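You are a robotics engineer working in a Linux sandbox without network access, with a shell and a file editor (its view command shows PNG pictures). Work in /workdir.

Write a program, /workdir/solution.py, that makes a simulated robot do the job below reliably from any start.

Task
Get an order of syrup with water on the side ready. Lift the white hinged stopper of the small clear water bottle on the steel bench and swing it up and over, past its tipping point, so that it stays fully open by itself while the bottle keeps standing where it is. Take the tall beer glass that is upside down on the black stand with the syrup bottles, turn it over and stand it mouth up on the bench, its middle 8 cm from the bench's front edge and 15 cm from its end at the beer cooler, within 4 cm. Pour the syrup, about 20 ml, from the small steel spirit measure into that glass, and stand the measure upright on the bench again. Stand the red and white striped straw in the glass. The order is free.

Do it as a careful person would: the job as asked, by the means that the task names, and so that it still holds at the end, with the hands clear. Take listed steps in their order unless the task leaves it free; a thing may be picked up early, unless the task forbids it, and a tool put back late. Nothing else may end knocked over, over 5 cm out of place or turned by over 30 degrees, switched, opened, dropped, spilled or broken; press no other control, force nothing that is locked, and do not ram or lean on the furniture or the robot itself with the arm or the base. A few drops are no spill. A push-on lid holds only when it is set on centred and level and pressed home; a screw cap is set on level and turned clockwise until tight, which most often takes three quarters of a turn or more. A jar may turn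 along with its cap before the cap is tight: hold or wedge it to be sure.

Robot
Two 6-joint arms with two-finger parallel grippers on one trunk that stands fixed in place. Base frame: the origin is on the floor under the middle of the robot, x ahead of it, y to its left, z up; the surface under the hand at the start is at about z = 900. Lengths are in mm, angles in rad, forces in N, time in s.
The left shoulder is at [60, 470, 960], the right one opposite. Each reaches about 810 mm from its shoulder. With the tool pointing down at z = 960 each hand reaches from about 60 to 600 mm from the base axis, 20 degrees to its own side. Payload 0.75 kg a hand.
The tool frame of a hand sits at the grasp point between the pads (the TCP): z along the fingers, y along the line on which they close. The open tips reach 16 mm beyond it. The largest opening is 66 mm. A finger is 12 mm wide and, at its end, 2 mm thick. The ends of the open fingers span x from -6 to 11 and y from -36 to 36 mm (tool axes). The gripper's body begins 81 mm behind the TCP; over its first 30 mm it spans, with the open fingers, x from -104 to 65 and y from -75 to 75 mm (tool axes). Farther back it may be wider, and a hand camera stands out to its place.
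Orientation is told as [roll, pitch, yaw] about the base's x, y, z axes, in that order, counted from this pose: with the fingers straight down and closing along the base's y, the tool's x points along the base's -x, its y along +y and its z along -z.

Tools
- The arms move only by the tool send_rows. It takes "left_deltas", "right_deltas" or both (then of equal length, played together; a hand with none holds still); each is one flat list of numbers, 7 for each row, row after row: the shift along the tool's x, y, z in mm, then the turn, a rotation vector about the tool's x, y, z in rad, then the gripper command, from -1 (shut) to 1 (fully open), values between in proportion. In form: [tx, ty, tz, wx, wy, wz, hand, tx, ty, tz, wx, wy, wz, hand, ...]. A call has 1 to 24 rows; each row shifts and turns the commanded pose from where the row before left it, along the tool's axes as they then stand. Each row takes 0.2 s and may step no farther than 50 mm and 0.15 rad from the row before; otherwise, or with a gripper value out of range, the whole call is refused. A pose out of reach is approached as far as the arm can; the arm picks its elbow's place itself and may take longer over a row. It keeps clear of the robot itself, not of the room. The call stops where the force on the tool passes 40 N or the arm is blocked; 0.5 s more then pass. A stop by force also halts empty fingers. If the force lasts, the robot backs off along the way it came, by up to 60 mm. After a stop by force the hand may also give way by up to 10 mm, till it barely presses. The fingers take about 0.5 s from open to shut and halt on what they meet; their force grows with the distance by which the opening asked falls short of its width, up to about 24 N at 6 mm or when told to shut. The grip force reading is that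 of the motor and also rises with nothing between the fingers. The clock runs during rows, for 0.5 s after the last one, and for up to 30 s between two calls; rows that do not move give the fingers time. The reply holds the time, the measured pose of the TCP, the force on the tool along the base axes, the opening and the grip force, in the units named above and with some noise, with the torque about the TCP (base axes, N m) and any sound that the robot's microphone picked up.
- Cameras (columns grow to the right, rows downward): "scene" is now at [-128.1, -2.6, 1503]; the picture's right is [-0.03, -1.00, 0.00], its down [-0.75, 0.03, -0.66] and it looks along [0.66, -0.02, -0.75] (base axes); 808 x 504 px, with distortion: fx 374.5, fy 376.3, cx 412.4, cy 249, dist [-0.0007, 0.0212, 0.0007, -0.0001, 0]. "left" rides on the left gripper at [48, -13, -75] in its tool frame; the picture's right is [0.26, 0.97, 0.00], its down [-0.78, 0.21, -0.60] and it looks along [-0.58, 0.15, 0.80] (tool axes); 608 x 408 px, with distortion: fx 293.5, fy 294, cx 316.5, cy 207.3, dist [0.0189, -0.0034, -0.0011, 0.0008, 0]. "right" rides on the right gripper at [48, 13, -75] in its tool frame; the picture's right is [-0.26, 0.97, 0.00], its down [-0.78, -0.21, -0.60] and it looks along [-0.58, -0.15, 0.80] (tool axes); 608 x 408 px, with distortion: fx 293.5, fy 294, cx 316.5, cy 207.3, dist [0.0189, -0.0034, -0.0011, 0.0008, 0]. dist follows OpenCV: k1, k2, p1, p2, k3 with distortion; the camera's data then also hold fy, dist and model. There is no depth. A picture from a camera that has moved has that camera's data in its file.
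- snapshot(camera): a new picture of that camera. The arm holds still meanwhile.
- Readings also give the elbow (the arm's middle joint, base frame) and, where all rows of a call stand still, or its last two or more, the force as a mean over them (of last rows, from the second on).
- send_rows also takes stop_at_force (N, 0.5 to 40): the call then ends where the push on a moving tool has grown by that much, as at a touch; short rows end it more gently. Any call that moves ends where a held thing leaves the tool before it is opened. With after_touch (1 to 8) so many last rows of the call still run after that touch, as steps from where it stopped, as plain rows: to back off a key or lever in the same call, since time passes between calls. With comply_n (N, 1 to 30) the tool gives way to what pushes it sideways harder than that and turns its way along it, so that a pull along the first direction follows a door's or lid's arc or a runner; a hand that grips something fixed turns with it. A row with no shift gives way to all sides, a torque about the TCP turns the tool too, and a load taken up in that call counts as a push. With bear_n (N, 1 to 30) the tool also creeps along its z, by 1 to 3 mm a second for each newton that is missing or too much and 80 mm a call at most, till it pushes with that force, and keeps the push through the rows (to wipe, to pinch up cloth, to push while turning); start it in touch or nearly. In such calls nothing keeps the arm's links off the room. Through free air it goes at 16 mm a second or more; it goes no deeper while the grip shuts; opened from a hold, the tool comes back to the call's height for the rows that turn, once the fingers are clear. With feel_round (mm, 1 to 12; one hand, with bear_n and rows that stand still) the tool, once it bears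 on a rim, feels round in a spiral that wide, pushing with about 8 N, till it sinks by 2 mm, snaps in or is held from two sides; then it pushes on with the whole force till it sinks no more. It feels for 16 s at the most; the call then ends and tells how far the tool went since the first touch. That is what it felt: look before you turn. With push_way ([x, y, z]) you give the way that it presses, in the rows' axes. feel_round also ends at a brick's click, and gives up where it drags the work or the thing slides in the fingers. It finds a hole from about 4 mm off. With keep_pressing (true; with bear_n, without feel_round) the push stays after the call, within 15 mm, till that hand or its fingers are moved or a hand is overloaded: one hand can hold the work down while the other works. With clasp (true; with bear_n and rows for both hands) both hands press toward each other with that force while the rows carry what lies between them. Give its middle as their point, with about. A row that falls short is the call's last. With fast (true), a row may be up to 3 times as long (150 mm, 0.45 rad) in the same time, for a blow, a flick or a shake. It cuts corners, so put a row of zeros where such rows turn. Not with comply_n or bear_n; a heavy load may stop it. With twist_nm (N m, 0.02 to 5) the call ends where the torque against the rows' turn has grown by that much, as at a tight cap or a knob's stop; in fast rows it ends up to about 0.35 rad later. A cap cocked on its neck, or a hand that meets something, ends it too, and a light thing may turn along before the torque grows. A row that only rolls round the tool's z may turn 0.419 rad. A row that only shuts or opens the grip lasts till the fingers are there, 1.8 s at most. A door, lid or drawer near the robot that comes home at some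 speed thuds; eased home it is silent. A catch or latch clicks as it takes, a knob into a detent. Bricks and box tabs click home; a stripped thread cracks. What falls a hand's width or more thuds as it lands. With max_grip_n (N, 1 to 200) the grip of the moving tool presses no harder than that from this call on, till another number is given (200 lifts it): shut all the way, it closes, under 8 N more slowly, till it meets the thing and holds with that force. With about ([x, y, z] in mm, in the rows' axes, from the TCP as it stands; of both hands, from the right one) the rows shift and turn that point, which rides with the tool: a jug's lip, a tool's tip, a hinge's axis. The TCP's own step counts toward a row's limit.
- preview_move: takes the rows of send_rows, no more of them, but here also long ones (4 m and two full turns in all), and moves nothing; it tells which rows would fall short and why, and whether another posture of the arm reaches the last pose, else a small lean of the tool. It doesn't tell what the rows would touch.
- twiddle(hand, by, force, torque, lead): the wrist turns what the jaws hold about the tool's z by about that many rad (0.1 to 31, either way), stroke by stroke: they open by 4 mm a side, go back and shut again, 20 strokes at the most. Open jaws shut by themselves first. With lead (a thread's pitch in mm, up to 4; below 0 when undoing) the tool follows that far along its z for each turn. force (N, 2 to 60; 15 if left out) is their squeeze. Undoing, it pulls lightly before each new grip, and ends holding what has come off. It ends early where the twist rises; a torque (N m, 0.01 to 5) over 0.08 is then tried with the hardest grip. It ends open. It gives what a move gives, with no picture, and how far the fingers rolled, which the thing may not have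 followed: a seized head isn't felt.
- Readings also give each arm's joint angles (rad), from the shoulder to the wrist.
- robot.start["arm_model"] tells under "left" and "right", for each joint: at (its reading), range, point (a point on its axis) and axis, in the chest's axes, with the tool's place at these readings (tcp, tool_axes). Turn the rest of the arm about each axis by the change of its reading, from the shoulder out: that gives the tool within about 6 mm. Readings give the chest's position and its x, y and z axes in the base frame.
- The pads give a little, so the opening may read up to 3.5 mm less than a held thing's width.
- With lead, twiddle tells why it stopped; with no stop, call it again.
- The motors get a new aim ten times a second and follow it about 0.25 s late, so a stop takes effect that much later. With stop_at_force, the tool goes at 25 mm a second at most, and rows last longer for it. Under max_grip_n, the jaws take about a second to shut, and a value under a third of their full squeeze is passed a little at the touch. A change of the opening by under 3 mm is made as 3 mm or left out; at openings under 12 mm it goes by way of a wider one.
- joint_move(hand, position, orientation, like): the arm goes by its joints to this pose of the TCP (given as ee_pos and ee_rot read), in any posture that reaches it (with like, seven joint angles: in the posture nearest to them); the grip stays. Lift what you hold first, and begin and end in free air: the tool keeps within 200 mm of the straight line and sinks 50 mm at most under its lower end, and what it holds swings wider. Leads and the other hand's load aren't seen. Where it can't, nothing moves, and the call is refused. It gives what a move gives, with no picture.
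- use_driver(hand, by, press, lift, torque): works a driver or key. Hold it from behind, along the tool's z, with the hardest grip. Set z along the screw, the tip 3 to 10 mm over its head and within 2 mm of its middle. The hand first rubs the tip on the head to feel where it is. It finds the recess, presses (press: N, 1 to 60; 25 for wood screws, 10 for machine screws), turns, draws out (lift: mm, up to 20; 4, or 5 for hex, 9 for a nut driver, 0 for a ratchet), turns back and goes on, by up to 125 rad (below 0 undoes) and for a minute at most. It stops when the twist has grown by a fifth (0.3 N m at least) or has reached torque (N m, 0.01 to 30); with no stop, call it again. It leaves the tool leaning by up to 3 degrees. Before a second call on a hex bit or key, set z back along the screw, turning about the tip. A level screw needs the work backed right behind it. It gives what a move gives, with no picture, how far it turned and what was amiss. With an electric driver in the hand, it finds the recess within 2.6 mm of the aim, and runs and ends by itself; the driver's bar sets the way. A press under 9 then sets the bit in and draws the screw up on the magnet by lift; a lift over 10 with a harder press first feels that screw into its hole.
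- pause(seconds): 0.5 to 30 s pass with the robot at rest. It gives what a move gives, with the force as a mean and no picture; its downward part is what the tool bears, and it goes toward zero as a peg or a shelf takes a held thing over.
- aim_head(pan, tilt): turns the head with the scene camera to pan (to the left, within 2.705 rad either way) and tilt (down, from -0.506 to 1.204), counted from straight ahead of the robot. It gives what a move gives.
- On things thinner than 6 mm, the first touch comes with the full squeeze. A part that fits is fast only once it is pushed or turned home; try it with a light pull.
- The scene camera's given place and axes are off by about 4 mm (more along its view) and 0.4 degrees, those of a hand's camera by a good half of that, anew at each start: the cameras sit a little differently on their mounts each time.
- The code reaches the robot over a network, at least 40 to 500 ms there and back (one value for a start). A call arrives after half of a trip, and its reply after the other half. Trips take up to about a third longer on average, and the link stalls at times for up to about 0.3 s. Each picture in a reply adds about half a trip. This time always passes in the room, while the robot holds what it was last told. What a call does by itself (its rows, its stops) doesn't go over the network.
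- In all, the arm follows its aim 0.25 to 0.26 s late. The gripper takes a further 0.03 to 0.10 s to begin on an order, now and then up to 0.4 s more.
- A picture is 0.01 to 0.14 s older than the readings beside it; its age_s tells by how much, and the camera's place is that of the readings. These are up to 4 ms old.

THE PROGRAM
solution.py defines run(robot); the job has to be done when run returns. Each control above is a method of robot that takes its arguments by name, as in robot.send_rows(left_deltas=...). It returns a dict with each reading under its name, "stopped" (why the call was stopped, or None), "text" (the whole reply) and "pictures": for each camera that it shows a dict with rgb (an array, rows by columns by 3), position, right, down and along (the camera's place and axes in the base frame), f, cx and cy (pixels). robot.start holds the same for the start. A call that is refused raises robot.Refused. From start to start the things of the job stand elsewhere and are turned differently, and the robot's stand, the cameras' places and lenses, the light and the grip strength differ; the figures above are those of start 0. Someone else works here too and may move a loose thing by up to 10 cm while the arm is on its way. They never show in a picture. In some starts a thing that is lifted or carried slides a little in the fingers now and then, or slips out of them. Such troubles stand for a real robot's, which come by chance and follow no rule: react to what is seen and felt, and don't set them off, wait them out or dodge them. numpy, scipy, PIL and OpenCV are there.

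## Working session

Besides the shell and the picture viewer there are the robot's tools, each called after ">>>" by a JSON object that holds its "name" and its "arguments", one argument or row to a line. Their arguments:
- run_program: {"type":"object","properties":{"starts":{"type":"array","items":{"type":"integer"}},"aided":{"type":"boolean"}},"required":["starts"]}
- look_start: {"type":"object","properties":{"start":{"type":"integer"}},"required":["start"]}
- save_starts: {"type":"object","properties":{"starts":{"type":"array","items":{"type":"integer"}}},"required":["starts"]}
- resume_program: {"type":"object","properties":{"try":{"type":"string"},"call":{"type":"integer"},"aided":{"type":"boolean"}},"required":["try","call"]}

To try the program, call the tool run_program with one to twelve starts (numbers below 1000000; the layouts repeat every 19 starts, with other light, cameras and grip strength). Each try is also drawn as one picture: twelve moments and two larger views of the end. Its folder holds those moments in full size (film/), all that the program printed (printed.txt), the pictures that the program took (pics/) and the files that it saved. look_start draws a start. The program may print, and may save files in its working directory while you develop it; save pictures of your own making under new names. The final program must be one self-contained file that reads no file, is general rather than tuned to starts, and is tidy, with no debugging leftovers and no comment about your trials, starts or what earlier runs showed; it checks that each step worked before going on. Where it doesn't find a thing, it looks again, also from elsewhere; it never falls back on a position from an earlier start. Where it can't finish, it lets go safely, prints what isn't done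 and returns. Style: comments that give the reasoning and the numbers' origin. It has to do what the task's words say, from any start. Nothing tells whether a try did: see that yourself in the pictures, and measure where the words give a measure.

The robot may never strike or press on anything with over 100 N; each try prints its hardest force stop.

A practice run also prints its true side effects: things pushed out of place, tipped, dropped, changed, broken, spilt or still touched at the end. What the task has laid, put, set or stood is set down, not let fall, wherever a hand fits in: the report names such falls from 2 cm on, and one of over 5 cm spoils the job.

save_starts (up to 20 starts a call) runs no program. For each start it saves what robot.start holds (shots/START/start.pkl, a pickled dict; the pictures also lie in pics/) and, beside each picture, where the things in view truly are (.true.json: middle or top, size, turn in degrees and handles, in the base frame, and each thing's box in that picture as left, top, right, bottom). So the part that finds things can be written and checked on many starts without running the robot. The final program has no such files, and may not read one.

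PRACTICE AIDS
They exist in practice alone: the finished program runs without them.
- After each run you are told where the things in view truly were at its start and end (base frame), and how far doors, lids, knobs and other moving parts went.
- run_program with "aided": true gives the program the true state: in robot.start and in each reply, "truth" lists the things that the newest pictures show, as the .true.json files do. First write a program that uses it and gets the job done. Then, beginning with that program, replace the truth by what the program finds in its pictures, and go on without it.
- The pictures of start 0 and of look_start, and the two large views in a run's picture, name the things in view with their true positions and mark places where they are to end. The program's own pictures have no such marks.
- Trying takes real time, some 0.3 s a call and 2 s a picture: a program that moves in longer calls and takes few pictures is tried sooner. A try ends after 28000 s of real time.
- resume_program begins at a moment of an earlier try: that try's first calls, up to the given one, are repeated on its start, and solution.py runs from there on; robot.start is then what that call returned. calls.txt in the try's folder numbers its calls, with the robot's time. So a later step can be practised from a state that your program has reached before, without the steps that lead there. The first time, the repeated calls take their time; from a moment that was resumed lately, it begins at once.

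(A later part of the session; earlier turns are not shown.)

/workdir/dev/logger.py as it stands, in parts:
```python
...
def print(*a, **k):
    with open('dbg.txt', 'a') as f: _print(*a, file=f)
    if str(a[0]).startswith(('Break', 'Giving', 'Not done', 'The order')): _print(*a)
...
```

>>> {"name": "run_program", "arguments": {
  "starts": [100,101,102,103,104,105,106,107,108,109],
  "aided": true
}}

```text
start 100: the program ran to its end; ended at 706 s after 336 calls; force stops 0; side effects: none; picture: runs/035_start100/film.png
truly, at the start (base frame, mm): swing stopper middle [448.0, -20.0, 1143.0], turned to 0.0 degrees (shut 0.0, open 125.0); tall beer glass middle [538.0, 451.0, 979.0], turned 75.0 degrees; steel work bench top [620.0, -460.0, 900.0], turned -90.0 degrees; spirit measure middle [338.0, 64.0, 944.0], turned 94.0 degrees; paper straw middle [322.0, -163.0, 903.0], turned -11.0 degrees; black steel stand middle [733.0, 620.0, 450.0], turned -90.0 degrees; water flow lever middle [435.0, 563.0, 1274.0], turned to 80.0 degrees (shut 0.0, open 90.0); faceted tumbler middle [396.0, 601.0, 1021.0], turned -80.0 degrees; chilled water tap handle middle [403.0, 598.0, 1339.0], turned to 0.0 degrees (shut 0.0, open 48.0); paper towel middle [419.0, 638.0, 971.0], its own corners [[346.0, 775.0, 973.0], [346.0, 519.0, 947.0], [492.0, 512.0, 950.0], [492.0, 775.0, 974.0]], 96% lying open; drip tray grid middle [419.0, 651.0, 970.0], turned -90.0 degrees; syrup bottle cap middle [616.0, 431.0, 1206.0], turned -48.0 degrees; peach syrup bottle middle [616.0, 431.0, 1058.0], turned -48.0 degrees; bar spoon middle [535.0, -360.0, 904.0], turned -90.0 degrees; syrup bottle cap middle [701.0, 432.0, 1206.0], turned -28.0 degrees; braided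 beer hose middle [402.0, 512.0, 768.0]
truly, at the end (base frame, mm): swing stopper middle [448.0, -20.0, 1143.0], turned to 0.0 degrees (shut 0.0, open 125.0); tall beer glass middle [341.0, 137.0, 979.0], turned -10.0 degrees; spirit measure middle [446.0, 203.0, 944.0], turned 134.0 degrees; paper straw middle [268.0, -153.0, 903.0], turned -7.0 degrees; black steel stand middle [733.0, 620.0, 450.0], turned -90.0 degrees; small water bottle middle [450.0, -20.0, 1023.0], turned -90.0 degrees; syrup bottle cap middle [616.0, 431.0, 1206.0], turned -48.0 degrees; card reader cancel key middle [555.0, 206.0, 925.0], slid to -0.0 (shut 0.0, open 2.0); card reader zero key middle [557.0, 190.0, 925.0], slid to -0.0 (shut 0.0, open 2.0); card reader seven key middle [571.0, 208.0, 928.0], slid to -0.0 (shut 0.0, open 2.0); chilled water tap handle middle [403.0, 598.0, 1339.0], turned to 0.0 degrees (shut 0.0, open 48.0); card reader enter key middle [559.0, 173.0, 925.0], slid to -0.0 (shut 0.0, open 2.0); card reader eight key middle [573.0, 192.0, 928.0], slid to -0.0 (shut 0.0, open 2.0); peach syrup bottle middle [616.0, 431.0, 1058.0], turned -48.0 degrees; card reader four key middle [587.0, 211.0, 931.0], slid to -0.0 (shut 0.0, open 2.0); faceted tumbler middle [396.0, 601.0, 1021.0], turned -80.0 degrees
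truly, parts that move: swing stopper turns from 0 (shut) to 125 (open) degrees: 0 at the start, 0 to 0 on the way, 0 at the end; water flow lever turns from 0 (shut) to 90 (open) degrees: 80 at the start, 80 to 80 on the way, 80 at the end; chilled water tap handle turns from 0 (shut) to 48 (open) degrees: 0 at the start, 0 to 0 on the way, 0 at the end; card reader cancel key slides from 0 (shut) to 2 (open) mm: -0 at the start, -0 to -0 on the way, -0 at the end; card reader zero key slides from 0 (shut) to 2 (open) mm: -0 at the start, -0 to -0 on the way, -0 at the end; card reader enter key slides from 0 (shut) to 2 (open) mm: -0 at the start, -0 to -0 on the way, -0 at the end; card reader seven key slides from 0 (shut) to 2 (open) mm: -0 at the start, -0 to -0 on the way, -0 at the end; top drawer slides from 0 (shut) to 475 (open) mm: 0 at the start, 0 to 0 on the way, 0 at the end
grip [(45, 0)] right (45, 0)
Breaking off stand_straw: the right arm has no way to [ 342.  130. 1106.].
grip [(45, 0)] right (45, 0)
Breaking off stand_straw: the right arm has no way to [ 342.  134. 1104.].
grip [(45, 0)] right (45, 0)
Breaking off stand_straw: the right arm has no way to [ 343.  134. 1106.].
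grip [(45, 0)] right (45, 0)
Breaking off stand_straw: the right arm has no way to [ 342.  134. 1095.].
grip [(45, 0)] right (45, 0)
Breaking off stand_straw: the right arm has no way to [ 343.  136. 1106.].
Not done: the straw stands in the glass.

start 101: the program ran to its end; ended at 237 s after 100 calls; force stops 0; side effects: none; picture: runs/035_start101/film.png
truly, at the start (base frame, mm): swing stopper middle [448.0, -20.0, 1143.0], turned to 0.0 degrees (shut 0.0, open 125.0); tall beer glass middle [538.0, 451.0, 979.0], turned 75.0 degrees; steel work bench top [620.0, -460.0, 900.0], turned -90.0 degrees; spirit measure middle [486.0, 144.0, 944.0], turned 93.0 degrees; paper straw middle [325.0, 38.0, 903.0], turned 8.0 degrees; black steel stand middle [733.0, 620.0, 450.0], turned -90.0 degrees; water flow lever middle [435.0, 563.0, 1274.0], turned to 80.0 degrees (shut 0.0, open 90.0); faceted tumbler middle [396.0, 601.0, 1021.0], turned -80.0 degrees; paper towel middle [419.0, 638.0, 971.0], its own corners [[346.0, 775.0, 973.0], [346.0, 519.0, 947.0], [492.0, 512.0, 950.0], [492.0, 775.0, 974.0]], 96% lying open; drip tray grid middle [419.0, 651.0, 970.0], turned -90.0 degrees; beer tap handle middle [403.0, 683.0, 1345.0], turned to 0.0 degrees (shut 0.0, open 48.0); syrup bottle cap middle [616.0, 431.0, 1206.0], turned -48.0 degrees; peach syrup bottle middle [616.0, 431.0, 1058.0], turned -48.0 degrees; bar spoon middle [535.0, -360.0, 904.0], turned -90.0 degrees; syrup bottle cap middle [701.0, 432.0, 1206.0], turned -28.0 degrees; braided beer hose middle [402.0, 512.0, 768.0]
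truly, at the end (base frame, mm): swing stopper middle [448.0, -20.0, 1143.0], turned to 0.0 degrees (shut 0.0, open 125.0); tall beer glass middle [338.0, 138.0, 979.0], turned -10.0 degrees; spirit measure middle [486.0, 144.0, 944.0], turned 93.0 degrees; paper straw middle [327.0, 134.0, 1010.0], turned 28.0 degrees; black steel stand middle [733.0, 620.0, 450.0], turned -90.0 degrees; small water bottle middle [450.0, -20.0, 1023.0], turned -90.0 degrees; syrup bottle cap middle [616.0, 431.0, 1206.0], turned -48.0 degrees; card reader cancel key middle [555.0, 206.0, 925.0], slid to -0.0 (shut 0.0, open 2.0); card reader zero key middle [557.0, 190.0, 925.0], slid to -0.0 (shut 0.0, open 2.0); card reader seven key middle [571.0, 208.0, 928.0], slid to -0.0 (shut 0.0, open 2.0); card reader enter key middle [559.0, 173.0, 925.0], slid to -0.0 (shut 0.0, open 2.0); card reader eight key middle [573.0, 192.0, 928.0], slid to -0.0 (shut 0.0, open 2.0); chilled water tap handle middle [403.0, 598.0, 1339.0], turned to 0.0 degrees (shut 0.0, open 48.0); peach syrup bottle middle [616.0, 431.0, 1058.0], turned -48.0 degrees; card reader four key middle [587.0, 211.0, 931.0], slid to -0.0 (shut 0.0, open 2.0); faceted tumbler middle [396.0, 601.0, 1021.0], turned -80.0 degrees
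truly, parts that move: swing stopper turns from 0 (shut) to 125 (open) degrees: 0 at the start, 0 to 0 on the way, 0 at the end; water flow lever turns from 0 (shut) to 90 (open) degrees: 80 at the start, 80 to 80 on the way, 80 at the end; beer tap handle turns from 0 (shut) to 48 (open) degrees: 0 at the start, 0 to 0 on the way, 0 at the end; chilled water tap handle turns from 0 (shut) to 48 (open) degrees: 0 at the start, 0 to 0 on the way, 0 at the end; card reader cancel key slides from 0 (shut) to 2 (open) mm: -0 at the start, -0 to -0 on the way, -0 at the end; card reader zero key slides from 0 (shut) to 2 (open) mm: -0 at the start, -0 to -0 on the way, -0 at the end; card reader seven key slides from 0 (shut) to 2 (open) mm: -0 at the start, -0 to -0 on the way, -0 at the end; top drawer slides from 0 (shut) to 475 (open) mm: 0 at the start, 0 to 0 on the way, 0 at the end
grip [(30, 180)] right (30, 180)
The order is ready.

start 102: the program ran to its end; ended at 392 s after 151 calls; force stops 0; side effects: none; picture: runs/035_start102/film.png
truly, at the start (base frame, mm): swing stopper middle [448.0, 30.0, 1143.0], turned to 0.0 degrees (shut 0.0, open 125.0); tall beer glass middle [538.0, 501.0, 979.0], turned 75.0 degrees; steel work bench top [620.0, -410.0, 900.0], turned -90.0 degrees; spirit measure middle [363.0, 100.0, 944.0], turned -124.0 degrees; paper straw middle [419.0, -93.0, 903.0], turned -167.0 degrees; black steel stand middle [733.0, 670.0, 450.0], turned -90.0 degrees; faceted tumbler middle [396.0, 651.0, 1021.0], turned -80.0 degrees; chilled water tap handle middle [403.0, 648.0, 1339.0], turned to 0.0 degrees (shut 0.0, open 48.0); paper towel middle [419.0, 688.0, 971.0], its own corners [[346.0, 825.0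, 973.0], [346.0, 569.0, 947.0], [492.0, 562.0, 950.0], [492.0, 825.0, 974.0]], 96% lying open; syrup bottle cap middle [616.0, 481.0, 1206.0], turned -48.0 degrees; drip tray grid middle [419.0, 701.0, 970.0], turned -90.0 degrees; beer tap handle middle [403.0, 733.0, 1345.0], turned to 0.0 degrees (shut 0.0, open 48.0); peach syrup bottle middle [616.0, 481.0, 1058.0], turned -48.0 degrees; bar spoon middle [535.0, -310.0, 904.0], turned -90.0 degrees; syrup bottle cap middle [701.0, 482.0, 1206.0], turned -28.0 degrees; card reader cancel key middle [555.0, 256.0, 925.0], slid to -0.0 (shut 0.0, open 2.0)
truly, at the end (base frame, mm): swing stopper middle [448.0, 30.0, 1143.0], turned to 0.0 degrees (shut 0.0, open 125.0); tall beer glass middle [340.0, 187.0, 979.0], turned 2.0 degrees; spirit measure middle [363.0, 100.0, 944.0], turned -124.0 degrees; paper straw middle [419.0, -93.0, 903.0], turned -167.0 degrees; black steel stand middle [733.0, 670.0, 450.0], turned -90.0 degrees; small water bottle middle [450.0, 30.0, 1023.0], turned -90.0 degrees; syrup bottle cap middle [616.0, 481.0, 1206.0], turned -48.0 degrees; card reader cancel key middle [555.0, 256.0, 925.0], slid to -0.0 (shut 0.0, open 2.0); card reader zero key middle [557.0, 240.0, 925.0], slid to -0.0 (shut 0.0, open 2.0); card reader seven key middle [571.0, 258.0, 928.0], slid to -0.0 (shut 0.0, open 2.0); card reader enter key middle [559.0, 223.0, 925.0], slid to -0.0 (shut 0.0, open 2.0); card reader eight key middle [573.0, 242.0, 928.0], slid to -0.0 (shut 0.0, open 2.0); card reader four key middle [587.0, 261.0, 931.0], slid to -0.0 (shut 0.0, open 2.0); peach syrup bottle middle [616.0, 481.0, 1058.0], turned -48.0 degrees; chilled water tap handle middle [403.0, 648.0, 1339.0],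 turned to 0.0 degrees (shut 0.0, open 48.0); card reader nine key middle [576.0, 226.0, 928.0], slid to -0.0 (shut 0.0, open 2.0)
truly, parts that move: swing stopper turns from 0 (shut) to 125 (open) degrees: 0 at the start, 0 to 0 on the way, 0 at the end; chilled water tap handle turns from 0 (shut) to 48 (open) degrees: 0 at the start, 0 to 0 on the way, 0 at the end; beer tap handle turns from 0 (shut) to 48 (open) degrees: 0 at the start, 0 to 0 on the way, 0 at the end; card reader cancel key slides from 0 (shut) to 2 (open) mm: -0 at the start, -0 to -0 on the way, -0 at the end; card reader seven key slides from 0 (shut) to 2 (open) mm: -0 at the start, -0 to -0 on the way, -0 at the end; card reader enter key slides from 0 (shut) to 2 (open) mm: -0 at the start, -0 to -0 on the way, -0 at the end; card reader eight key slides from 0 (shut) to 2 (open) mm: -0 at the start, -0 to -0 on the way, -0 at the end; kitchen scale tare button slides from 0 (shut) to 2 (open) mm: -0 at the start, -0 to -0 on the way, -0 at the end
grip [(-15, 180)] right (-15, 180)
Breaking off stand_straw: the straw isn't where it was.
grip [(-15, 180)] right (-15, 180)
Breaking off stand_straw: the straw isn't where it was.
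grip [(-15, 180)] right (-15, 180)
Breaking off stand_straw: the straw isn't where it was.
grip [(-15, 180)] right (-15, 180)
Breaking off stand_straw: the straw isn't where it was.
grip [(-15, 180)] right (-15, 180)
Breaking off stand_straw: the straw isn't where it was.
Not done: the straw stands in the glass.

start 103: the program ran to its end; ended at 291 s after 133 calls; force stops 0; side effects: none; picture: runs/035_start103/film.png
truly, at the start (base frame, mm): swing stopper middle [498.0, -20.0, 1143.0], turned to 0.0 degrees (shut 0.0, open 125.0); tall beer glass middle [588.0, 451.0, 979.0], turned 75.0 degrees; steel work bench top [670.0, -460.0, 900.0], turned -90.0 degrees; spirit measure middle [502.0, 73.0, 944.0], turned -46.0 degrees; paper straw middle [354.0, -115.0, 903.0], turned -133.0 degrees; black steel stand middle [784.0, 620.0, 450.0], turned -90.0 degrees; water flow lever middle [485.0, 563.0, 1274.0], turned to 80.0 degrees (shut 0.0, open 90.0); faceted tumbler middle [446.0, 601.0, 1021.0], turned -80.0 degrees; chilled water tap handle middle [453.0, 598.0, 1339.0], turned to 0.0 degrees (shut 0.0, open 48.0); paper towel middle [469.0, 638.0, 971.0], its own corners [[396.0, 775.0, 973.0], [396.0, 519.0, 947.0], [542.0, 512.0, 950.0], [542.0, 775.0, 974.0]], 96% lying open; drip tray grid middle [469.0, 651.0, 970.0], turned -90.0 degrees; beer tap handle middle [453.0, 683.0, 1345.0], turned to 0.0 degrees (shut 0.0, open 48.0); syrup bottle cap middle [666.0, 431.0, 1206.0], turned -48.0 degrees; bar spoon middle [585.0, -360.0, 904.0], turned -90.0 degrees; peach syrup bottle middle [666.0, 431.0, 1058.0], turned -48.0 degrees; braided beer hose middle [452.0, 512.0, 768.0]
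truly, at the end (base frame, mm): swing stopper middle [498.0, -20.0, 1143.0], turned to 0.0 degrees (shut 0.0, open 125.0); tall beer glass middle [393.0, 142.0, 979.0], turned -7.0 degrees; spirit measure middle [500.0, 203.0, 944.0], turned -45.0 degrees; paper straw middle [385.0, 134.0, 1010.0], turned -133.0 degrees; black steel stand middle [784.0, 620.0, 450.0], turned -90.0 degrees; small water bottle middle [500.0, -20.0, 1023.0], turned -90.0 degrees; syrup bottle cap middle [666.0, 431.0, 1206.0], turned -48.0 degrees; card reader cancel key middle [605.0, 206.0, 925.0], slid to -0.0 (shut 0.0, open 2.0); card reader zero key middle [607.0, 190.0, 925.0], slid to -0.0 (shut 0.0, open 2.0); card reader seven key middle [621.0, 208.0, 928.0], slid to -0.0 (shut 0.0, open 2.0); chilled water tap handle middle [453.0, 598.0, 1339.0], turned to 0.0 degrees (shut 0.0, open 48.0); card reader enter key middle [609.0, 173.0, 925.0], slid to -0.0 (shut 0.0, open 2.0); card reader eight key middle [623.0, 192.0, 928.0], slid to -0.0 (shut 0.0, open 2.0); peach syrup bottle middle [666.0, 431.0, 1058.0], turned -48.0 degrees; faceted tumbler middle [446.0, 601.0, 1021.0], turned -80.0 degrees; card reader four key middle [637.0, 211.0, 931.0], slid to -0.0 (shut 0.0, open 2.0)
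truly, parts that move: swing stopper turns from 0 (shut) to 125 (open) degrees: 0 at the start, 0 to 0 on the way, 0 at the end; water flow lever turns from 0 (shut) to 90 (open) degrees: 80 at the start, 80 to 80 on the way, 80 at the end; chilled water tap handle turns from 0 (shut) to 48 (open) degrees: 0 at the start, 0 to 0 on the way, 0 at the end; beer tap handle turns from 0 (shut) to 48 (open) degrees: 0 at the start, 0 to 0 on the way, 0 at the end; bucket bail turns from 0 (shut) to 170 (open) degrees: -0 at the start, -0 to -0 on the way, -0 at the end; card reader cancel key slides from 0 (shut) to 2 (open) mm: -0 at the start, -0 to -0 on the way, -0 at the end; card reader zero key slides from 0 (shut) to 2 (open) mm: -0 at the start, -0 to -0 on the way, -0 at the end; card reader enter key slides from 0 (shut) to 2 (open) mm: -0 at the start, -0 to -0 on the way, -0 at the end
grip [(30, 180)] right (30, 180)
The order is ready.

start 104: the program ran to its end; ended at 278 s after 128 calls; force stops 0; side effects: none; picture: runs/035_start104/film.png
truly, at the start (base frame, mm): swing stopper middle [498.0, -20.0, 1143.0], turned to 0.0 degrees (shut 0.0, open 125.0); tall beer glass middle [588.0, 451.0, 979.0], turned 75.0 degrees; steel work bench top [670.0, -460.0, 900.0], turned -90.0 degrees; spirit measure middle [463.0, 65.0, 944.0], turned 157.0 degrees; paper straw middle [369.0, -175.0, 903.0], turned -141.0 degrees; black steel stand middle [784.0, 620.0, 450.0], turned -90.0 degrees; water flow lever middle [485.0, 563.0, 1274.0], turned to 80.0 degrees (shut 0.0, open 90.0); faceted tumbler middle [446.0, 601.0, 1021.0], turned -80.0 degrees; chilled water tap handle middle [453.0, 598.0, 1339.0], turned to 0.0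 degrees (shut 0.0, open 48.0); paper towel middle [469.0, 638.0, 971.0], its own corners [[396.0, 775.0, 973.0], [396.0, 519.0, 947.0], [542.0, 512.0, 950.0], [542.0, 775.0, 974.0]], 96% lying open; drip tray grid middle [469.0, 651.0, 970.0], turned -90.0 degrees; beer tap handle middle [453.0, 683.0, 1345.0], turned to 0.0 degrees (shut 0.0, open 48.0); syrup bottle cap middle [666.0, 431.0, 1206.0], turned -48.0 degrees; bar spoon middle [585.0, -360.0, 904.0], turned -90.0 degrees; peach syrup bottle middle [666.0, 431.0, 1058.0], turned -48.0 degrees; braided beer hose middle [452.0, 512.0, 768.0]
truly, at the end (base frame, mm): swing stopper middle [498.0, -20.0, 1143.0], turned to 0.0 degrees (shut 0.0, open 125.0); tall beer glass middle [391.0, 139.0, 979.0], turned -1.0 degrees; spirit measure middle [499.0, 205.0, 944.0], turned 164.0 degrees; paper straw middle [382.0, 135.0, 1010.0], turned -144.0 degrees; black steel stand middle [784.0, 620.0, 450.0], turned -90.0 degrees; small water bottle middle [500.0, -20.0, 1023.0], turned -90.0 degrees; syrup bottle cap middle [666.0, 431.0, 1206.0], turned -48.0 degrees; card reader cancel key middle [605.0, 206.0, 925.0], slid to -0.0 (shut 0.0, open 2.0); card reader zero key middle [607.0, 190.0, 925.0], slid to -0.0 (shut 0.0, open 2.0); card reader seven key middle [621.0, 208.0, 928.0], slid to -0.0 (shut 0.0, open 2.0); chilled water tap handle middle [453.0, 598.0, 1339.0], turned to 0.0 degrees (shut 0.0, open 48.0); card reader enter key middle [609.0, 173.0, 925.0], slid to -0.0 (shut 0.0, open 2.0); card reader eight key middle [623.0, 192.0, 928.0], slid to -0.0 (shut 0.0, open 2.0); peach syrup bottle middle [666.0, 431.0, 1058.0], turned -48.0 degrees; card reader four key middle [637.0, 211.0,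 931.0], slid to -0.0 (shut 0.0, open 2.0); faceted tumbler middle [446.0, 601.0, 1021.0], turned -80.0 degrees
truly, parts that move: swing stopper turns from 0 (shut) to 125 (open) degrees: 0 at the start, 0 to 0 on the way, 0 at the end; water flow lever turns from 0 (shut) to 90 (open) degrees: 80 at the start, 80 to 80 on the way, 80 at the end; chilled water tap handle turns from 0 (shut) to 48 (open) degrees: 0 at the start, 0 to 0 on the way, 0 at the end; beer tap handle turns from 0 (shut) to 48 (open) degrees: 0 at the start, 0 to 0 on the way, 0 at the end; card reader cancel key slides from 0 (shut) to 2 (open) mm: -0 at the start, -0 to -0 on the way, -0 at the end; card reader zero key slides from 0 (shut) to 2 (open) mm: -0 at the start, -0 to -0 on the way, -0 at the end; card reader enter key slides from 0 (shut) to 2 (open) mm: -0 at the start, -0 to -0 on the way, -0 at the end; card reader seven key slides from 0 (shut) to 2 (open) mm: -0 at the start, -0 to -0 on the way, -0 at the end
grip [(45, 180)] right (15, 0)
The order is ready.

start 105: the program ran to its end; ended at 237 s after 110 calls; force stops 0; side effects: none; picture: runs/035_start105/film.png
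truly, at the start (base frame, mm): swing stopper middle [448.0, -20.0, 1143.0], turned to 0.0 degrees (shut 0.0, open 125.0); tall beer glass middle [538.0, 451.0, 979.0], turned 75.0 degrees; steel work bench top [620.0, -460.0, 900.0], turned -90.0 degrees; spirit measure middle [436.0, 194.0, 944.0], turned 106.0 degrees; paper straw middle [285.0, -140.0, 903.0], turned 96.0 degrees; black steel stand middle [733.0, 620.0, 450.0], turned -90.0 degrees; faceted tumbler middle [396.0, 601.0, 1021.0], turned -80.0 degrees; paper towel middle [419.0, 638.0, 971.0], its own corners [[346.0, 775.0, 973.0], [346.0, 519.0, 947.0], [492.0, 512.0, 950.0], [492.0, 775.0, 974.0]], 96% lying open; drip tray grid middle [419.0, 651.0, 970.0], turned -90.0 degrees; syrup bottle cap middle [616.0, 431.0, 1206.0], turned -48.0 degrees; peach syrup bottle middle [616.0, 431.0, 1058.0], turned -48.0 degrees; bar spoon middle [535.0, -360.0, 904.0], turned -90.0 degrees; syrup bottle cap middle [701.0, 432.0, 1206.0], turned -28.0 degrees; braided beer hose middle [402.0, 512.0, 768.0]; tongs middle [625.0, -436.0, 915.0], turned -90.0 degrees; strawberry syrup bottle middle [701.0, 432.0, 1058.0], turned -28.0 degrees
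truly, at the end (base frame, mm): swing stopper middle [448.0, -20.0, 1143.0], turned to 0.0 degrees (shut 0.0, open 125.0); tall beer glass middle [341.0, 137.0, 979.0], turned -6.0 degrees; spirit measure middle [436.0, 194.0, 944.0], turned 106.0 degrees; paper straw middle [332.0, 131.0, 1010.0], turned 47.0 degrees; black steel stand middle [733.0, 620.0, 450.0], turned -90.0 degrees; small water bottle middle [450.0, -20.0, 1023.0], turned -90.0 degrees; syrup bottle cap middle [616.0, 431.0, 1206.0], turned -48.0 degrees; card reader cancel key middle [555.0, 206.0, 925.0], slid to -0.0 (shut 0.0, open 2.0); card reader zero key middle [557.0, 190.0, 925.0], slid to -0.0 (shut 0.0, open 2.0); card reader seven key middle [571.0, 208.0, 928.0], slid to -0.0 (shut 0.0, open 2.0); card reader enter key middle [559.0, 173.0, 925.0], slid to -0.0 (shut 0.0, open 2.0); card reader eight key middle [573.0, 192.0, 928.0], slid to -0.0 (shut 0.0, open 2.0); card reader four key middle [587.0, 211.0, 931.0], slid to -0.0 (shut 0.0, open 2.0); peach syrup bottle middle [616.0, 431.0, 1058.0], turned -48.0 degrees; chilled water tap handle middle [403.0, 598.0, 1339.0], turned to 0.0 degrees (shut 0.0, open 48.0); card reader nine key middle [576.0, 176.0, 928.0], slid to -0.0 (shut 0.0, open 2.0)
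truly, parts that move: swing stopper turns from 0 (shut) to 125 (open) degrees: 0 at the start, 0 to 0 on the way, 0 at the end; chilled water tap handle turns from 0 (shut) to 48 (open) degrees: 0 at the start, 0 to 0 on the way, 0 at the end; beer tap handle turns from 0 (shut) to 48 (open) degrees: 0 at the start, 0 to 0 on the way, 0 at the end; card reader cancel key slides from 0 (shut) to 2 (open) mm: -0 at the start, -0 to -0 on the way, -0 at the end; card reader zero key slides from 0 (shut) to 2 (open) mm: -0 at the start, -0 to -0 on the way, -0 at the end; card reader enter key slides from 0 (shut) to 2 (open) mm: -0 at the start, -0 to -0 on the way, -0 at the end; card reader seven key slides from 0 (shut) to 2 (open) mm: -0 at the start, -0 to -0 on the way, -0 at the end; card reader eight key slides from 0 (shut) to 2 (open) mm: -0 at the start, -0 to -0 on the way, -0 at the end
grip [(45, 180)] right (45, 180)
The order is ready.

start 106: the program ran to its end; ended at 251 s after 107 calls; force stops 0; side effects: none; picture: runs/035_start106/film.png
truly, at the start (base frame, mm): swing stopper middle [548.0, -20.0, 1143.0], turned to 0.0 degrees (shut 0.0, open 125.0); tall beer glass middle [638.0, 451.0, 979.0], turned 75.0 degrees; steel work bench top [720.0, -460.0, 900.0], turned -90.0 degrees; spirit measure middle [557.0, 175.0, 944.0], turned -104.0 degrees; paper straw middle [499.0, -156.0, 903.0], turned -39.0 degrees; black steel stand middle [834.0, 620.0, 450.0], turned -90.0 degrees; faceted tumbler middle [496.0, 601.0, 1021.0], turned -80.0 degrees; water flow lever middle [535.0, 563.0, 1274.0], turned to 80.0 degrees (shut 0.0, open 90.0); chilled water tap handle middle [503.0, 598.0, 1339.0], turned to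 0.0 degrees (shut 0.0, open 48.0); beer flow lever middle [535.0, 648.0, 1274.0], turned to 80.0 degrees (shut 0.0, open 90.0); paper towel middle [519.0, 638.0, 971.0], its own corners [[446.0, 775.0, 973.0], [446.0, 519.0, 947.0], [592.0, 512.0, 950.0], [592.0, 775.0, 974.0]], 96% lying open; drip tray grid middle [519.0, 651.0, 970.0], turned -90.0 degrees; beer tap handle middle [503.0, 683.0, 1345.0], turned to 0.0 degrees (shut 0.0, open 48.0); syrup bottle cap middle [716.0, 431.0, 1206.0], turned -48.0 degrees; bar spoon middle [635.0, -360.0, 904.0], turned -90.0 degrees; peach syrup bottle middle [716.0, 431.0, 1058.0], turned -48.0 degrees
truly, at the end (base frame, mm): swing stopper middle [548.0, -20.0, 1143.0], turned to 0.0 degrees (shut 0.0, open 125.0); tall beer glass middle [440.0, 137.0, 979.0], turned 0.0 degrees; steel work bench top [720.0, -460.0, 900.0], turned -90.0 degrees; spirit measure middle [557.0, 175.0, 944.0], turned -104.0 degrees; paper straw middle [444.0, 149.0, 1010.0], turned -97.0 degrees; black steel stand middle [834.0, 620.0, 450.0], turned -90.0 degrees; small water bottle middle [550.0, -20.0, 1023.0], turned -90.0 degrees; syrup bottle cap middle [716.0, 431.0, 1206.0], turned -48.0 degrees; card reader cancel key middle [655.0, 206.0, 925.0], slid to -0.0 (shut 0.0, open 2.0); card reader zero key middle [657.0, 190.0, 925.0], slid to -0.0 (shut 0.0, open 2.0); card reader seven key middle [671.0, 208.0, 928.0], slid to -0.0 (shut 0.0, open 2.0); card reader enter key middle [659.0, 173.0, 925.0], slid to -0.0 (shut 0.0, open 2.0); card reader eight key middle [673.0, 192.0, 928.0], slid to -0.0 (shut 0.0, open 2.0); chilled water tap handle middle [503.0, 598.0, 1339.0], turned to 0.0 degrees (shut 0.0, open 48.0);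 card reader four key middle [687.0, 211.0, 931.0], slid to -0.0 (shut 0.0, open 2.0); peach syrup bottle middle [716.0, 431.0, 1058.0], turned -48.0 degrees
truly, parts that move: swing stopper turns from 0 (shut) to 125 (open) degrees: 0 at the start, 0 to 0 on the way, 0 at the end; water flow lever turns from 0 (shut) to 90 (open) degrees: 80 at the start, 80 to 80 on the way, 80 at the end; chilled water tap handle turns from 0 (shut) to 48 (open) degrees: 0 at the start, 0 to 0 on the way, 0 at the end; beer flow lever turns from 0 (shut) to 90 (open) degrees: 80 at the start, 80 to 80 on the way, 80 at the end; beer tap handle turns from 0 (shut) to 48 (open) degrees: 0 at the start, 0 to 0 on the way, 0 at the end; card reader enter key slides from 0 (shut) to 2 (open) mm: -0 at the start, -0 to -0 on the way, -0 at the end; card reader seven key slides from 0 (shut) to 2 (open) mm: -0 at the start, -0 to -0 on the way, -0 at the end; card reader cancel key slides from 0 (shut) to 2 (open) mm: -0 at the start, -0 to -0 on the way, -0 at the end
grip [(45, 0)] left (45, 0)
The order is ready.

start 107: the program ran to its end; ended at 246 s after 108 calls; force stops 0; side effects: none; picture: runs/035_start107/film.png
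truly, at the start (base frame, mm): swing stopper middle [498.0, -20.0, 1143.0], turned to 0.0 degrees (shut 0.0, open 125.0); tall beer glass middle [588.0, 451.0, 979.0], turned 75.0 degrees; steel work bench top [670.0, -460.0, 900.0], turned -90.0 degrees; spirit measure middle [466.0, 191.0, 944.0], turned -95.0 degrees; paper straw middle [371.0, -46.0, 903.0], turned 152.0 degrees; black steel stand middle [784.0, 620.0, 450.0], turned -90.0 degrees; water flow lever middle [485.0, 563.0, 1274.0], turned to 80.0 degrees (shut 0.0, open 90.0); faceted tumbler middle [446.0, 601.0, 1021.0], turned -80.0 degrees; chilled water tap handle middle [453.0, 598.0, 1339.0], turned to 0.0 degrees (shut 0.0, open 48.0); paper towel middle [469.0, 638.0, 971.0], its own corners [[396.0, 775.0, 973.0], [396.0, 519.0, 947.0], [542.0, 512.0, 950.0], [542.0, 775.0, 974.0]], 96% lying open; drip tray grid middle [469.0, 651.0, 970.0], turned -90.0 degrees; beer tap handle middle [453.0, 683.0, 1345.0], turned to 0.0 degrees (shut 0.0, open 48.0); syrup bottle cap middle [666.0, 431.0, 1206.0], turned -48.0 degrees; bar spoon middle [585.0, -360.0, 904.0], turned -90.0 degrees; peach syrup bottle middle [666.0, 431.0, 1058.0], turned -48.0 degrees; braided beer hose middle [452.0, 512.0, 768.0]
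truly, at the end (base frame, mm): swing stopper middle [498.0, -20.0, 1143.0], turned to 0.0 degrees (shut 0.0, open 125.0); tall beer glass middle [387.0, 137.0, 979.0], turned -9.0 degrees; spirit measure middle [466.0, 191.0, 944.0], turned -95.0 degrees; paper straw middle [380.0, 128.0, 1010.0], turned -110.0 degrees; black steel stand middle [784.0, 620.0, 450.0], turned -90.0 degrees; small water bottle middle [500.0, -20.0, 1023.0], turned -90.0 degrees; syrup bottle cap middle [666.0, 431.0, 1206.0], turned -48.0 degrees; card reader cancel key middle [605.0, 206.0, 925.0], slid to -0.0 (shut 0.0, open 2.0); card reader zero key middle [607.0, 190.0, 925.0], slid to -0.0 (shut 0.0, open 2.0); card reader seven key middle [621.0, 208.0, 928.0], slid to -0.0 (shut 0.0, open 2.0); card reader enter key middle [609.0, 173.0, 925.0], slid to -0.0 (shut 0.0, open 2.0); chilled water tap handle middle [453.0, 598.0, 1339.0], turned to 0.0 degrees (shut 0.0, open 48.0); card reader eight key middle [623.0, 192.0, 928.0], slid to -0.0 (shut 0.0, open 2.0); peach syrup bottle middle [666.0, 431.0, 1058.0], turned -48.0 degrees; card reader four key middle [637.0, 211.0, 931.0], slid to -0.0 (shut 0.0, open 2.0); faceted tumbler middle [446.0, 601.0, 1021.0], turned -80.0 degrees
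truly, parts that move: swing stopper turns from 0 (shut) to 125 (open) degrees: 0 at the start, 0 to 0 on the way, 0 at the end; water flow lever turns from 0 (shut) to 90 (open) degrees: 80 at the start, 80 to 80 on the way, 80 at the end; chilled water tap handle turns from 0 (shut) to 48 (open) degrees: 0 at the start, 0 to 0 on the way, 0 at the end; beer tap handle turns from 0 (shut) to 48 (open) degrees: 0 at the start, 0 to 0 on the way, 0 at the end; card reader cancel key slides from 0 (shut) to 2 (open) mm: -0 at the start, -0 to -0 on the way, -0 at the end; card reader seven key slides from 0 (shut) to 2 (open) mm: -0 at the start, -0 to -0 on the way, -0 at the end; card reader eight key slides from 0 (shut) to 2 (open) mm: -0 at the start, -0 to -0 on the way, -0 at the end; card reader zero key slides from 0 (shut) to 2 (open) mm: -0 at the start, -0 to -0 on the way, -0 at the end
grip [(30, 0)] right (30, 0)
The order is ready.

start 108: the program ran to its end; ended at 612 s after 273 calls; force stops 0; side effects: none; picture: runs/035_start108/film.png
truly, at the start (base frame, mm): swing stopper middle [548.0, -20.0, 1143.0], turned to 0.0 degrees (shut 0.0, open 125.0); tall beer glass middle [638.0, 451.0, 979.0], turned 75.0 degrees; steel work bench top [720.0, -460.0, 900.0], turned -90.0 degrees; spirit measure middle [568.0, 199.0, 944.0], turned 0.0 degrees; paper straw middle [444.0, -39.0, 903.0], turned -123.0 degrees; black steel stand middle [834.0, 620.0, 450.0], turned -90.0 degrees; faceted tumbler middle [496.0, 601.0, 1021.0], turned -80.0 degrees; water flow lever middle [535.0, 563.0, 1274.0], turned to 80.0 degrees (shut 0.0, open 90.0); chilled water tap handle middle [503.0, 598.0, 1339.0], turned to 0.0 degrees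 (shut 0.0, open 48.0); beer flow lever middle [535.0, 648.0, 1274.0], turned to 80.0 degrees (shut 0.0, open 90.0); paper towel middle [519.0, 638.0, 971.0], its own corners [[446.0, 775.0, 973.0], [446.0, 519.0, 947.0], [592.0, 512.0, 950.0], [592.0, 775.0, 974.0]], 96% lying open; drip tray grid middle [519.0, 651.0, 970.0], turned -90.0 degrees; beer tap handle middle [503.0, 683.0, 1345.0], turned to 0.0 degrees (shut 0.0, open 48.0); syrup bottle cap middle [716.0, 431.0, 1206.0], turned -48.0 degrees; bar spoon middle [635.0, -360.0, 904.0], turned -90.0 degrees; peach syrup bottle middle [716.0, 431.0, 1058.0], turned -48.0 degrees
truly, at the end (base frame, mm): swing stopper middle [548.0, -20.0, 1143.0], turned to 0.0 degrees (shut 0.0, open 125.0); tall beer glass middle [440.0, 139.0, 979.0], turned -14.0 degrees; spirit measure middle [568.0, 199.0, 944.0], turned 0.0 degrees; paper straw middle [438.0, 128.0, 1010.0], turned -107.0 degrees; black steel stand middle [834.0, 620.0, 450.0], turned -90.0 degrees; small water bottle middle [550.0, -20.0, 1023.0], turned -90.0 degrees; syrup bottle cap middle [716.0, 431.0, 1206.0], turned -48.0 degrees; card reader cancel key middle [655.0, 206.0, 925.0], slid to -0.0 (shut 0.0, open 2.0); card reader zero key middle [657.0, 190.0, 925.0], slid to -0.0 (shut 0.0, open 2.0); card reader seven key middle [671.0, 208.0, 928.0], slid to -0.0 (shut 0.0, open 2.0); card reader enter key middle [659.0, 173.0, 925.0], slid to -0.0 (shut 0.0, open 2.0); chilled water tap handle middle [503.0, 598.0, 1339.0], turned to 0.0 degrees (shut 0.0, open 48.0); card reader eight key middle [673.0, 192.0, 928.0], slid to -0.0 (shut 0.0, open 2.0); peach syrup bottle middle [716.0, 431.0, 1058.0], turned -48.0 degrees; card reader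 four key middle [687.0, 211.0, 931.0], slid to -0.0 (shut 0.0, open 2.0); faceted tumbler middle [496.0, 601.0, 1021.0], turned -80.0 degrees
truly, parts that move: swing stopper turns from 0 (shut) to 125 (open) degrees: 0 at the start, 0 to 0 on the way, 0 at the end; water flow lever turns from 0 (shut) to 90 (open) degrees: 80 at the start, 80 to 80 on the way, 80 at the end; chilled water tap handle turns from 0 (shut) to 48 (open) degrees: 0 at the start, 0 to 0 on the way, 0 at the end; beer flow lever turns from 0 (shut) to 90 (open) degrees: 80 at the start, 80 to 80 on the way, 80 at the end; beer tap handle turns from 0 (shut) to 48 (open) degrees: 0 at the start, 0 to 0 on the way, 0 at the end; card reader zero key slides from 0 (shut) to 2 (open) mm: -0 at the start, -0 to -0 on the way, -0 at the end; card reader enter key slides from 0 (shut) to 2 (open) mm: -0 at the start, -0 to -0 on the way, -0 at the end; card reader eight key slides from 0 (shut) to 2 (open) mm: -0 at the start, -0 to -0 on the way, -0 at the end
grip [(0, 180)] right (0, 180)
Breaking off stand_straw: the glass isn't where it was.
grip [(0, 180)] right (0, 180)
Breaking off stand_straw: the glass isn't where it was.
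grip [(0, 180)] right (0, 180)
Breaking off stand_straw: the glass isn't where it was.
grip [(0, 180)] right (0, 180)
The order is ready.

start 109: the program ran to its end; ended at 232 s after 106 calls; force stops 0; side effects: none; picture: runs/035_start109/film.png
truly, at the start (base frame, mm): swing stopper middle [448.0, -70.0, 1143.0], turned to 0.0 degrees (shut 0.0, open 125.0); tall beer glass middle [538.0, 401.0, 979.0], turned 75.0 degrees; steel work bench top [620.0, -510.0, 900.0], turned -90.0 degrees; spirit measure middle [466.0, 134.0, 944.0], turned 64.0 degrees; paper straw middle [317.0, -212.0, 903.0], turned -164.0 degrees; black steel stand middle [733.0, 570.0, 450.0], turned -90.0 degrees; water flow lever middle [435.0, 513.0, 1274.0], turned to 80.0 degrees (shut 0.0, open 90.0); faceted tumbler middle [396.0, 551.0, 1021.0], turned -80.0 degrees; chilled water tap handle middle [403.0, 548.0, 1339.0], turned to 0.0 degrees (shut 0.0, open 48.0); paper towel middle [419.0, 588.0, 971.0], its own corners [[346.0, 725.0, 973.0], [346.0, 469.0, 947.0], [492.0, 462.0, 950.0], [492.0, 725.0, 974.0]], 96% lying open; drip tray grid middle [419.0, 601.0, 970.0], turned -90.0 degrees; syrup bottle cap middle [616.0, 381.0, 1206.0], turned -48.0 degrees; bar spoon middle [535.0, -410.0, 904.0], turned -90.0 degrees; peach syrup bottle middle [616.0, 381.0, 1058.0], turned -48.0 degrees; braided beer hose middle [402.0, 462.0, 768.0]; tongs middle [625.0, -486.0, 915.0], turned -90.0 degrees
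truly, at the end (base frame, mm): swing stopper middle [448.0, -70.0, 1143.0], turned to 0.0 degrees (shut 0.0, open 125.0); tall beer glass middle [343.0, 89.0, 979.0], turned -2.0 degrees; steel work bench top [620.0, -510.0, 900.0], turned -90.0 degrees; spirit measure middle [466.0, 134.0, 944.0], turned 64.0 degrees; paper straw middle [333.0, 83.0, 1010.0], turned -146.0 degrees; black steel stand middle [733.0, 570.0, 450.0], turned -90.0 degrees; small water bottle middle [450.0, -70.0, 1023.0], turned -90.0 degrees; syrup bottle cap middle [616.0, 381.0, 1206.0], turned -48.0 degrees; card reader cancel key middle [555.0, 156.0, 925.0], slid to -0.0 (shut 0.0, open 2.0); card reader zero key middle [557.0, 140.0, 925.0], slid to -0.0 (shut 0.0, open 2.0); card reader seven key middle [571.0, 158.0, 928.0], slid to -0.0 (shut 0.0, open 2.0); card reader enter key middle [559.0, 123.0, 925.0], slid to -0.0 (shut 0.0, open 2.0); chilled water tap handle middle [403.0, 548.0, 1339.0], turned to 0.0 degrees (shut 0.0, open 48.0); card reader eight key middle [573.0, 142.0, 928.0], slid to -0.0 (shut 0.0, open 2.0); peach syrup bottle middle [616.0, 381.0, 1058.0], turned -48.0 degrees; card reader four key middle [587.0, 161.0, 931.0], slid to -0.0 (shut 0.0, open 2.0)
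truly, parts that move: swing stopper turns from 0 (shut) to 125 (open) degrees: 0 at the start, 0 to 0 on the way, 0 at the end; water flow lever turns from 0 (shut) to 90 (open) degrees: 80 at the start, 80 to 80 on the way, 80 at the end; chilled water tap handle turns from 0 (shut) to 48 (open) degrees: 0 at the start, 0 to 0 on the way, 0 at the end; beer tap handle turns from 0 (shut) to 48 (open) degrees: 0 at the start, 0 to 0 on the way, 0 at the end; card reader enter key slides from 0 (shut) to 2 (open) mm: -0 at the start, -0 to -0 on the way, -0 at the end; top drawer slides from 0 (shut) to 475 (open) mm: 0 at the start, 0 to 0 on the way, 0 at the end; card reader seven key slides from 0 (shut) to 2 (open) mm: -0 at the start, -0 to -0 on the way, -0 at the end; card reader eight key slides from 0 (shut) to 2 (open) mm: -0 at the start, -0 to -0 on the way, -0 at the end
grip [(15, 180)] right (15, 180)
The order is ready.
```

```bash
cd /workdir/runs; for s in 100 102 108; do echo "=== $s"; awk '/STEP stand_straw/{p=1} p' 035_start$s/dbg.txt | grep -v "touch\|  see \|travel\|saved\|shade" | cut -c1-220 | head -34; done
```

```text
=== 100
STEP stand_straw 218.3
   plan take the straw merit 17.1
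   straw plan right [-0.98  0.19  0.  ] (45, 0)
   straw again [ 4.77 -1.27  0.  ] [-0.98  0.2   0.  ] 1.0
   plan put the straw in merit 17.2
   plan look at [ 344.  139. 1090.] merit 28.5
   watch [ 0.31  1.65 -3.64] 0.3108412323158038 0.78 [335.0, 103.0, 1186.0]
   check glass [-1.1 -0.7  0. ] 0.33 0.33
Breaking off stand_straw: the right arm has no way to [ 342.  130. 1106.].
   state 0.0 [ 453.4  -18.7 1109. ] [-1.   -0.07  0.  ] [448.1 204.8 900. ] [343.1 138.7 900. ] True (array([ 280.09, -158.27,  903.  ]), array([-0.99,  0.13,  0.  ])) False False set()
STEP stand_straw 316.0
   plan take the straw merit 17.3
   straw plan right [-0.99  0.13  0.  ] (45, 0)
   straw again [ 3.13 -0.61  0.  ] [-0.99  0.13  0.  ] 1.0
   plan put the straw in merit 17.2
   plan look at [ 343.  139. 1090.] merit 28.5
   watch [ 0.62  3.42 -2.53] 2.8018266122076594 0.77 [336.0, 103.0, 1188.0]
   check glass [-1.1 -0.3  0. ] 0.33 0.33
Breaking off stand_straw: the right arm has no way to [ 342.  134. 1104.].
   state 0.0 [ 453.4  -19.1 1109. ] [-1.   -0.07  0.  ] [448.1 204.4 900. ] [343.5 139.1 900. ] True (array([ 279.11, -157.64,  903.  ]), array([-0.99,  0.14,  0.  ])) False False set()
STEP stand_straw 411.9
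   plan take the straw merit 17.1
   straw plan right [-0.99  0.14  0.  ] (45, 0)
   straw again [ 3.7  -0.41  0.  ] [-0.99  0.13  0.  ] 1.0
   plan put the straw in merit 16.9
   plan look at [ 344.  139. 1090.] merit 28.5
   watch [ 0.45  2.57 -4.26] 2.512181633581027 0.78 [335.0, 103.0, 1187.0]
   check glass [-1.2 -0.7  0. ] 0.33 0.33
Breaking off stand_straw: the right arm has no way to [ 343.  134. 1106.].
   state 0.0 [ 453.4  -19.1 1109. ] [-1.   -0.07  0.  ] [448.1 204.8 900. ] [343.1 139.1 900. ] True (array([ 274.63, -155.24,  903.  ]), array([-0.99,  0.14,  0.  ])) False False set()
STEP stand_straw 509.3
   plan take the straw merit 17.2
   straw plan right [-0.99  0.14  0.  ] (45, 0)
   straw again [13.06 -1.5   0.  ] [-0.99  0.13  0.  ] 0.98
=== 102
STEP stand_straw 200.8
   plan take the straw merit 11.5
   straw plan right [-0.97 -0.23 -0.  ] (-15, 180)
   straw again [-158.75  -46.9     0.  ] [-0.01  1.    0.  ] 0.31
Breaking off stand_straw: the straw isn't where it was.
   state 0.0 [ 453.2   35.  1109. ] [-1.   -0.07  0.  ] [364.7 104.8 900. ] [341.5 191.8 900. ] True (array([423.08, -88.23, 903.  ]), array([0.97, 0.23, 0.  ])) False False set()
STEP stand_straw 238.6
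   plan take the straw merit 11.5
   straw plan right [-0.97 -0.23 -0.  ] (-15, 180)
   straw again [-159.08  -46.79    0.  ] [-0.  1.  0.] 0.31
Breaking off stand_straw: the straw isn't where it was.
   state 0.0 [ 453.2   35.  1109. ] [-1.   -0.07  0.  ] [364.8 105.1 900. ] [341.5 191.8 900. ] True (array([422.28, -88.55, 903.  ]), array([0.97, 0.23, 0.  ])) False False set()
STEP stand_straw 277.2
   plan take the straw merit 11.5
   straw plan right [-0.97 -0.23 -0.  ] (-15, 180)
   straw again [-158.28  -57.44    0.  ] [-0.01  1.    0.  ] 0.35
Breaking off stand_straw: the straw isn't where it was.
   state 0.0 [ 453.3   35.  1109. ] [-1.   -0.07  0.  ] [364.8 105.1 900. ] [341.5 191.7 900. ] True (array([423.39, -88.16, 903.  ]), array([0.97, 0.23, 0.  ])) False False set()
STEP stand_straw 315.1
   plan take the straw merit 11.5
   straw plan right [-0.97 -0.23 -0.  ] (-15, 180)
   straw again [-159.39  -53.66    0.  ] [-0.01  1.    0.  ] 0.31
Breaking off stand_straw: the straw isn't where it was.
   state 0.0 [ 452.9   35.  1109. ] [-1.   -0.07  0.  ] [364.8 105.1 900. ] [341.5 191.7 900. ] True (array([423.2 , -88.15, 903.  ]), array([0.97, 0.23, 0.  ])) False False set()
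STEP stand_straw 352.4
   plan take the straw merit 11.5
   straw plan right [-0.97 -0.23 -0.  ] (-15, 180)
   straw again [-129.07  -32.26    0.  ] [0.97 0.26 0.  ] 0.32
Breaking off stand_straw: the straw isn't where it was.
   state 0.0 [ 452.9   35.  1109. ] [-1.   -0.07  0.  ] [364.8 105.1 900. ] [341.5 191.8 900. ] True (array([422.65, -88.28, 903.  ]), array([0.97, 0.23, 0.  ])) False False set()
Not done: the straw stands in the glass.
=== 108
STEP stand_straw 172.5
   plan take the straw merit 23.7
   straw plan right [-0.54 -0.84 -0.  ] (0, 180)
   straw again [-1.26 -2.16  0.  ] [0.55 0.83 0.  ] 0.93
   plan put the straw in merit 16.2
   plan look at [ 444.  136. 1090.] merit 28.4
   watch [ 0.5   1.52 -7.97] 1.1519690418374786 0.98 [434.0, 106.0, 1178.0]
   check glass [173.6 127.9   0. ] 0.36 0.3
Breaking off stand_straw: the glass isn't where it was.
   state 0.0 [ 553.6  -23.8 1109. ] [-0.99 -0.1   0.  ] [572.8 194.9 900. ] [444.5 134.9 900. ] True (array([448.76, -44.77, 903.  ]), array([0.54, 0.84, 0.  ])) False False set()
STEP stand_straw 287.4
   plan take the straw merit 23.7
   straw plan right [-0.54 -0.84 -0.  ] (0, 180)
   straw again [ 0.42 -0.05  0.  ] [0.55 0.83 0.  ] 0.93
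   plan put the straw in merit 14.7
   plan look at [ 444.  135. 1090.] merit 28.4
   watch [ 5.66 17.56 -1.62] 4.85741247835788 0.96 [434.0, 111.0, 1188.0]
   check glass [166.5 125.6   0. ] 0.35 0.31
Breaking off stand_straw: the glass isn't where it was.
   state 0.0 [ 553.6  -23.8 1109. ] [-0.99 -0.1   0.  ] [572.7 194.9 900. ] [444.5 134.9 900. ] True (array([448.64, -43.57, 903.  ]), array([0.54, 0.84, 0.  ])) False False set()
STEP stand_straw 407.8
   plan take the straw merit 23.7
   straw plan right [-0.54 -0.84 -0.  ] (0, 180)
   straw again [ 0.2  -0.53  0.  ] [0.55 0.83 0.  ] 0.93
   plan put the straw in merit 16.4
   plan look at [ 444.  135. 1090.] merit 28.4
   watch [ 0.94  2.8  -6.07] 0.982380542361437 0.99 [432.0, 107.0, 1184.0]
   check glass [167.2 126.7   0. ] 0.36 0.31
Breaking off stand_straw: the glass isn't where it was.
   state 0.0 [ 554.4  -24.5 1109. ] [-0.99 -0.1   0.  ] [572.7 194.9 900. ] [444.5 135.3 900. ] True (array([447.91, -45.79, 903.  ]), array([0.55, 0.84, 0.  ])) False False set()
STEP stand_straw 524.3
   plan take the straw merit 23.7
   straw plan right [-0.55 -0.84 -0.  ] (0, 180)
   straw again [0.67 0.84 0.  ] [0.56 0.83 0.  ] 0.92
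```

```bash
cd /workdir/runs; ls 035_start102/pics | tail -32 | head -12; ls 035_start108/pics | sed -n 25,50p; cat > /tmp/mk.py <<'EOF'
import cv2,sys,numpy as np
ims=[cv2.imread(p) for p in sys.argv[2:]]
ims=[cv2.resize(i,(int(i.shape[1]*440/i.shape[0]),440)) for i in ims]
rows=[np.hstack(ims[k:k+2]) for k in range(0,len(ims),2)]
w=max(r.shape[1] for r in rows)
cv2.imwrite(sys.argv[1],np.vstack([np.pad(r,((0,0),(0,w-r.shape[1]),(0,0))) for r in rows]))
EOF
```

```text
131_right.json
131_right.png
137_scene.json
137_scene.png
138_right.json
138_right.png
147_scene.json
147_scene.png
148_left.json
148_left.png
149_right.json
149_right.png
034_right.json
034_right.png
037_right.json
037_right.png
040_right.json
040_right.png
046_scene.json
046_scene.png
047_left.json
047_left.png
048_right.json
048_right.png
052_left.json
052_left.png
059_left.json
059_left.png
071_left.json
071_left.png
074_left.json
074_left.png
082_left.json
082_left.png
090_scene.json
090_scene.png
091_left.json
091_left.png
```

```bash
cd /workdir/runs; ls 035_start108/pics/*.png | sed -n 25,36p | xargs -n1 basename | tr '\n' ' '; f=$(ls 035_start108/pics/*.png | sed -n 26,40p); python3 - <<'EOF'
import glob,os
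fs=sorted(glob.glob('/workdir/runs/035_start108/pics/*.png'))
n=[os.path.basename(f) for f in fs]
# first left+scene pair after the straw grasp
k=[i for i in range(len(n)-1) if n[i].endswith('left.png') and n[i+1].endswith('scene.png') and int(n[i+1][:3])==int(n[i][:3])+1][0]
print(n[k],n[k+1])
os.system('python3 /tmp/mk.py /workdir/pics/a.png /workdir/runs/035_start102/pics/137_scene.png /workdir/runs/035_start102/pics/138_right.png %s %s'%(fs[k+1],fs[k]))
EOF
```

```text
091_left.png 092_right.png 098_scene.png 099_right.png 118_left.png 119_scene.png 151_scene.png 152_left.png 153_right.png 159_scene.png 160_right.png 180_left.png 118_left.png 119_scene.png
```

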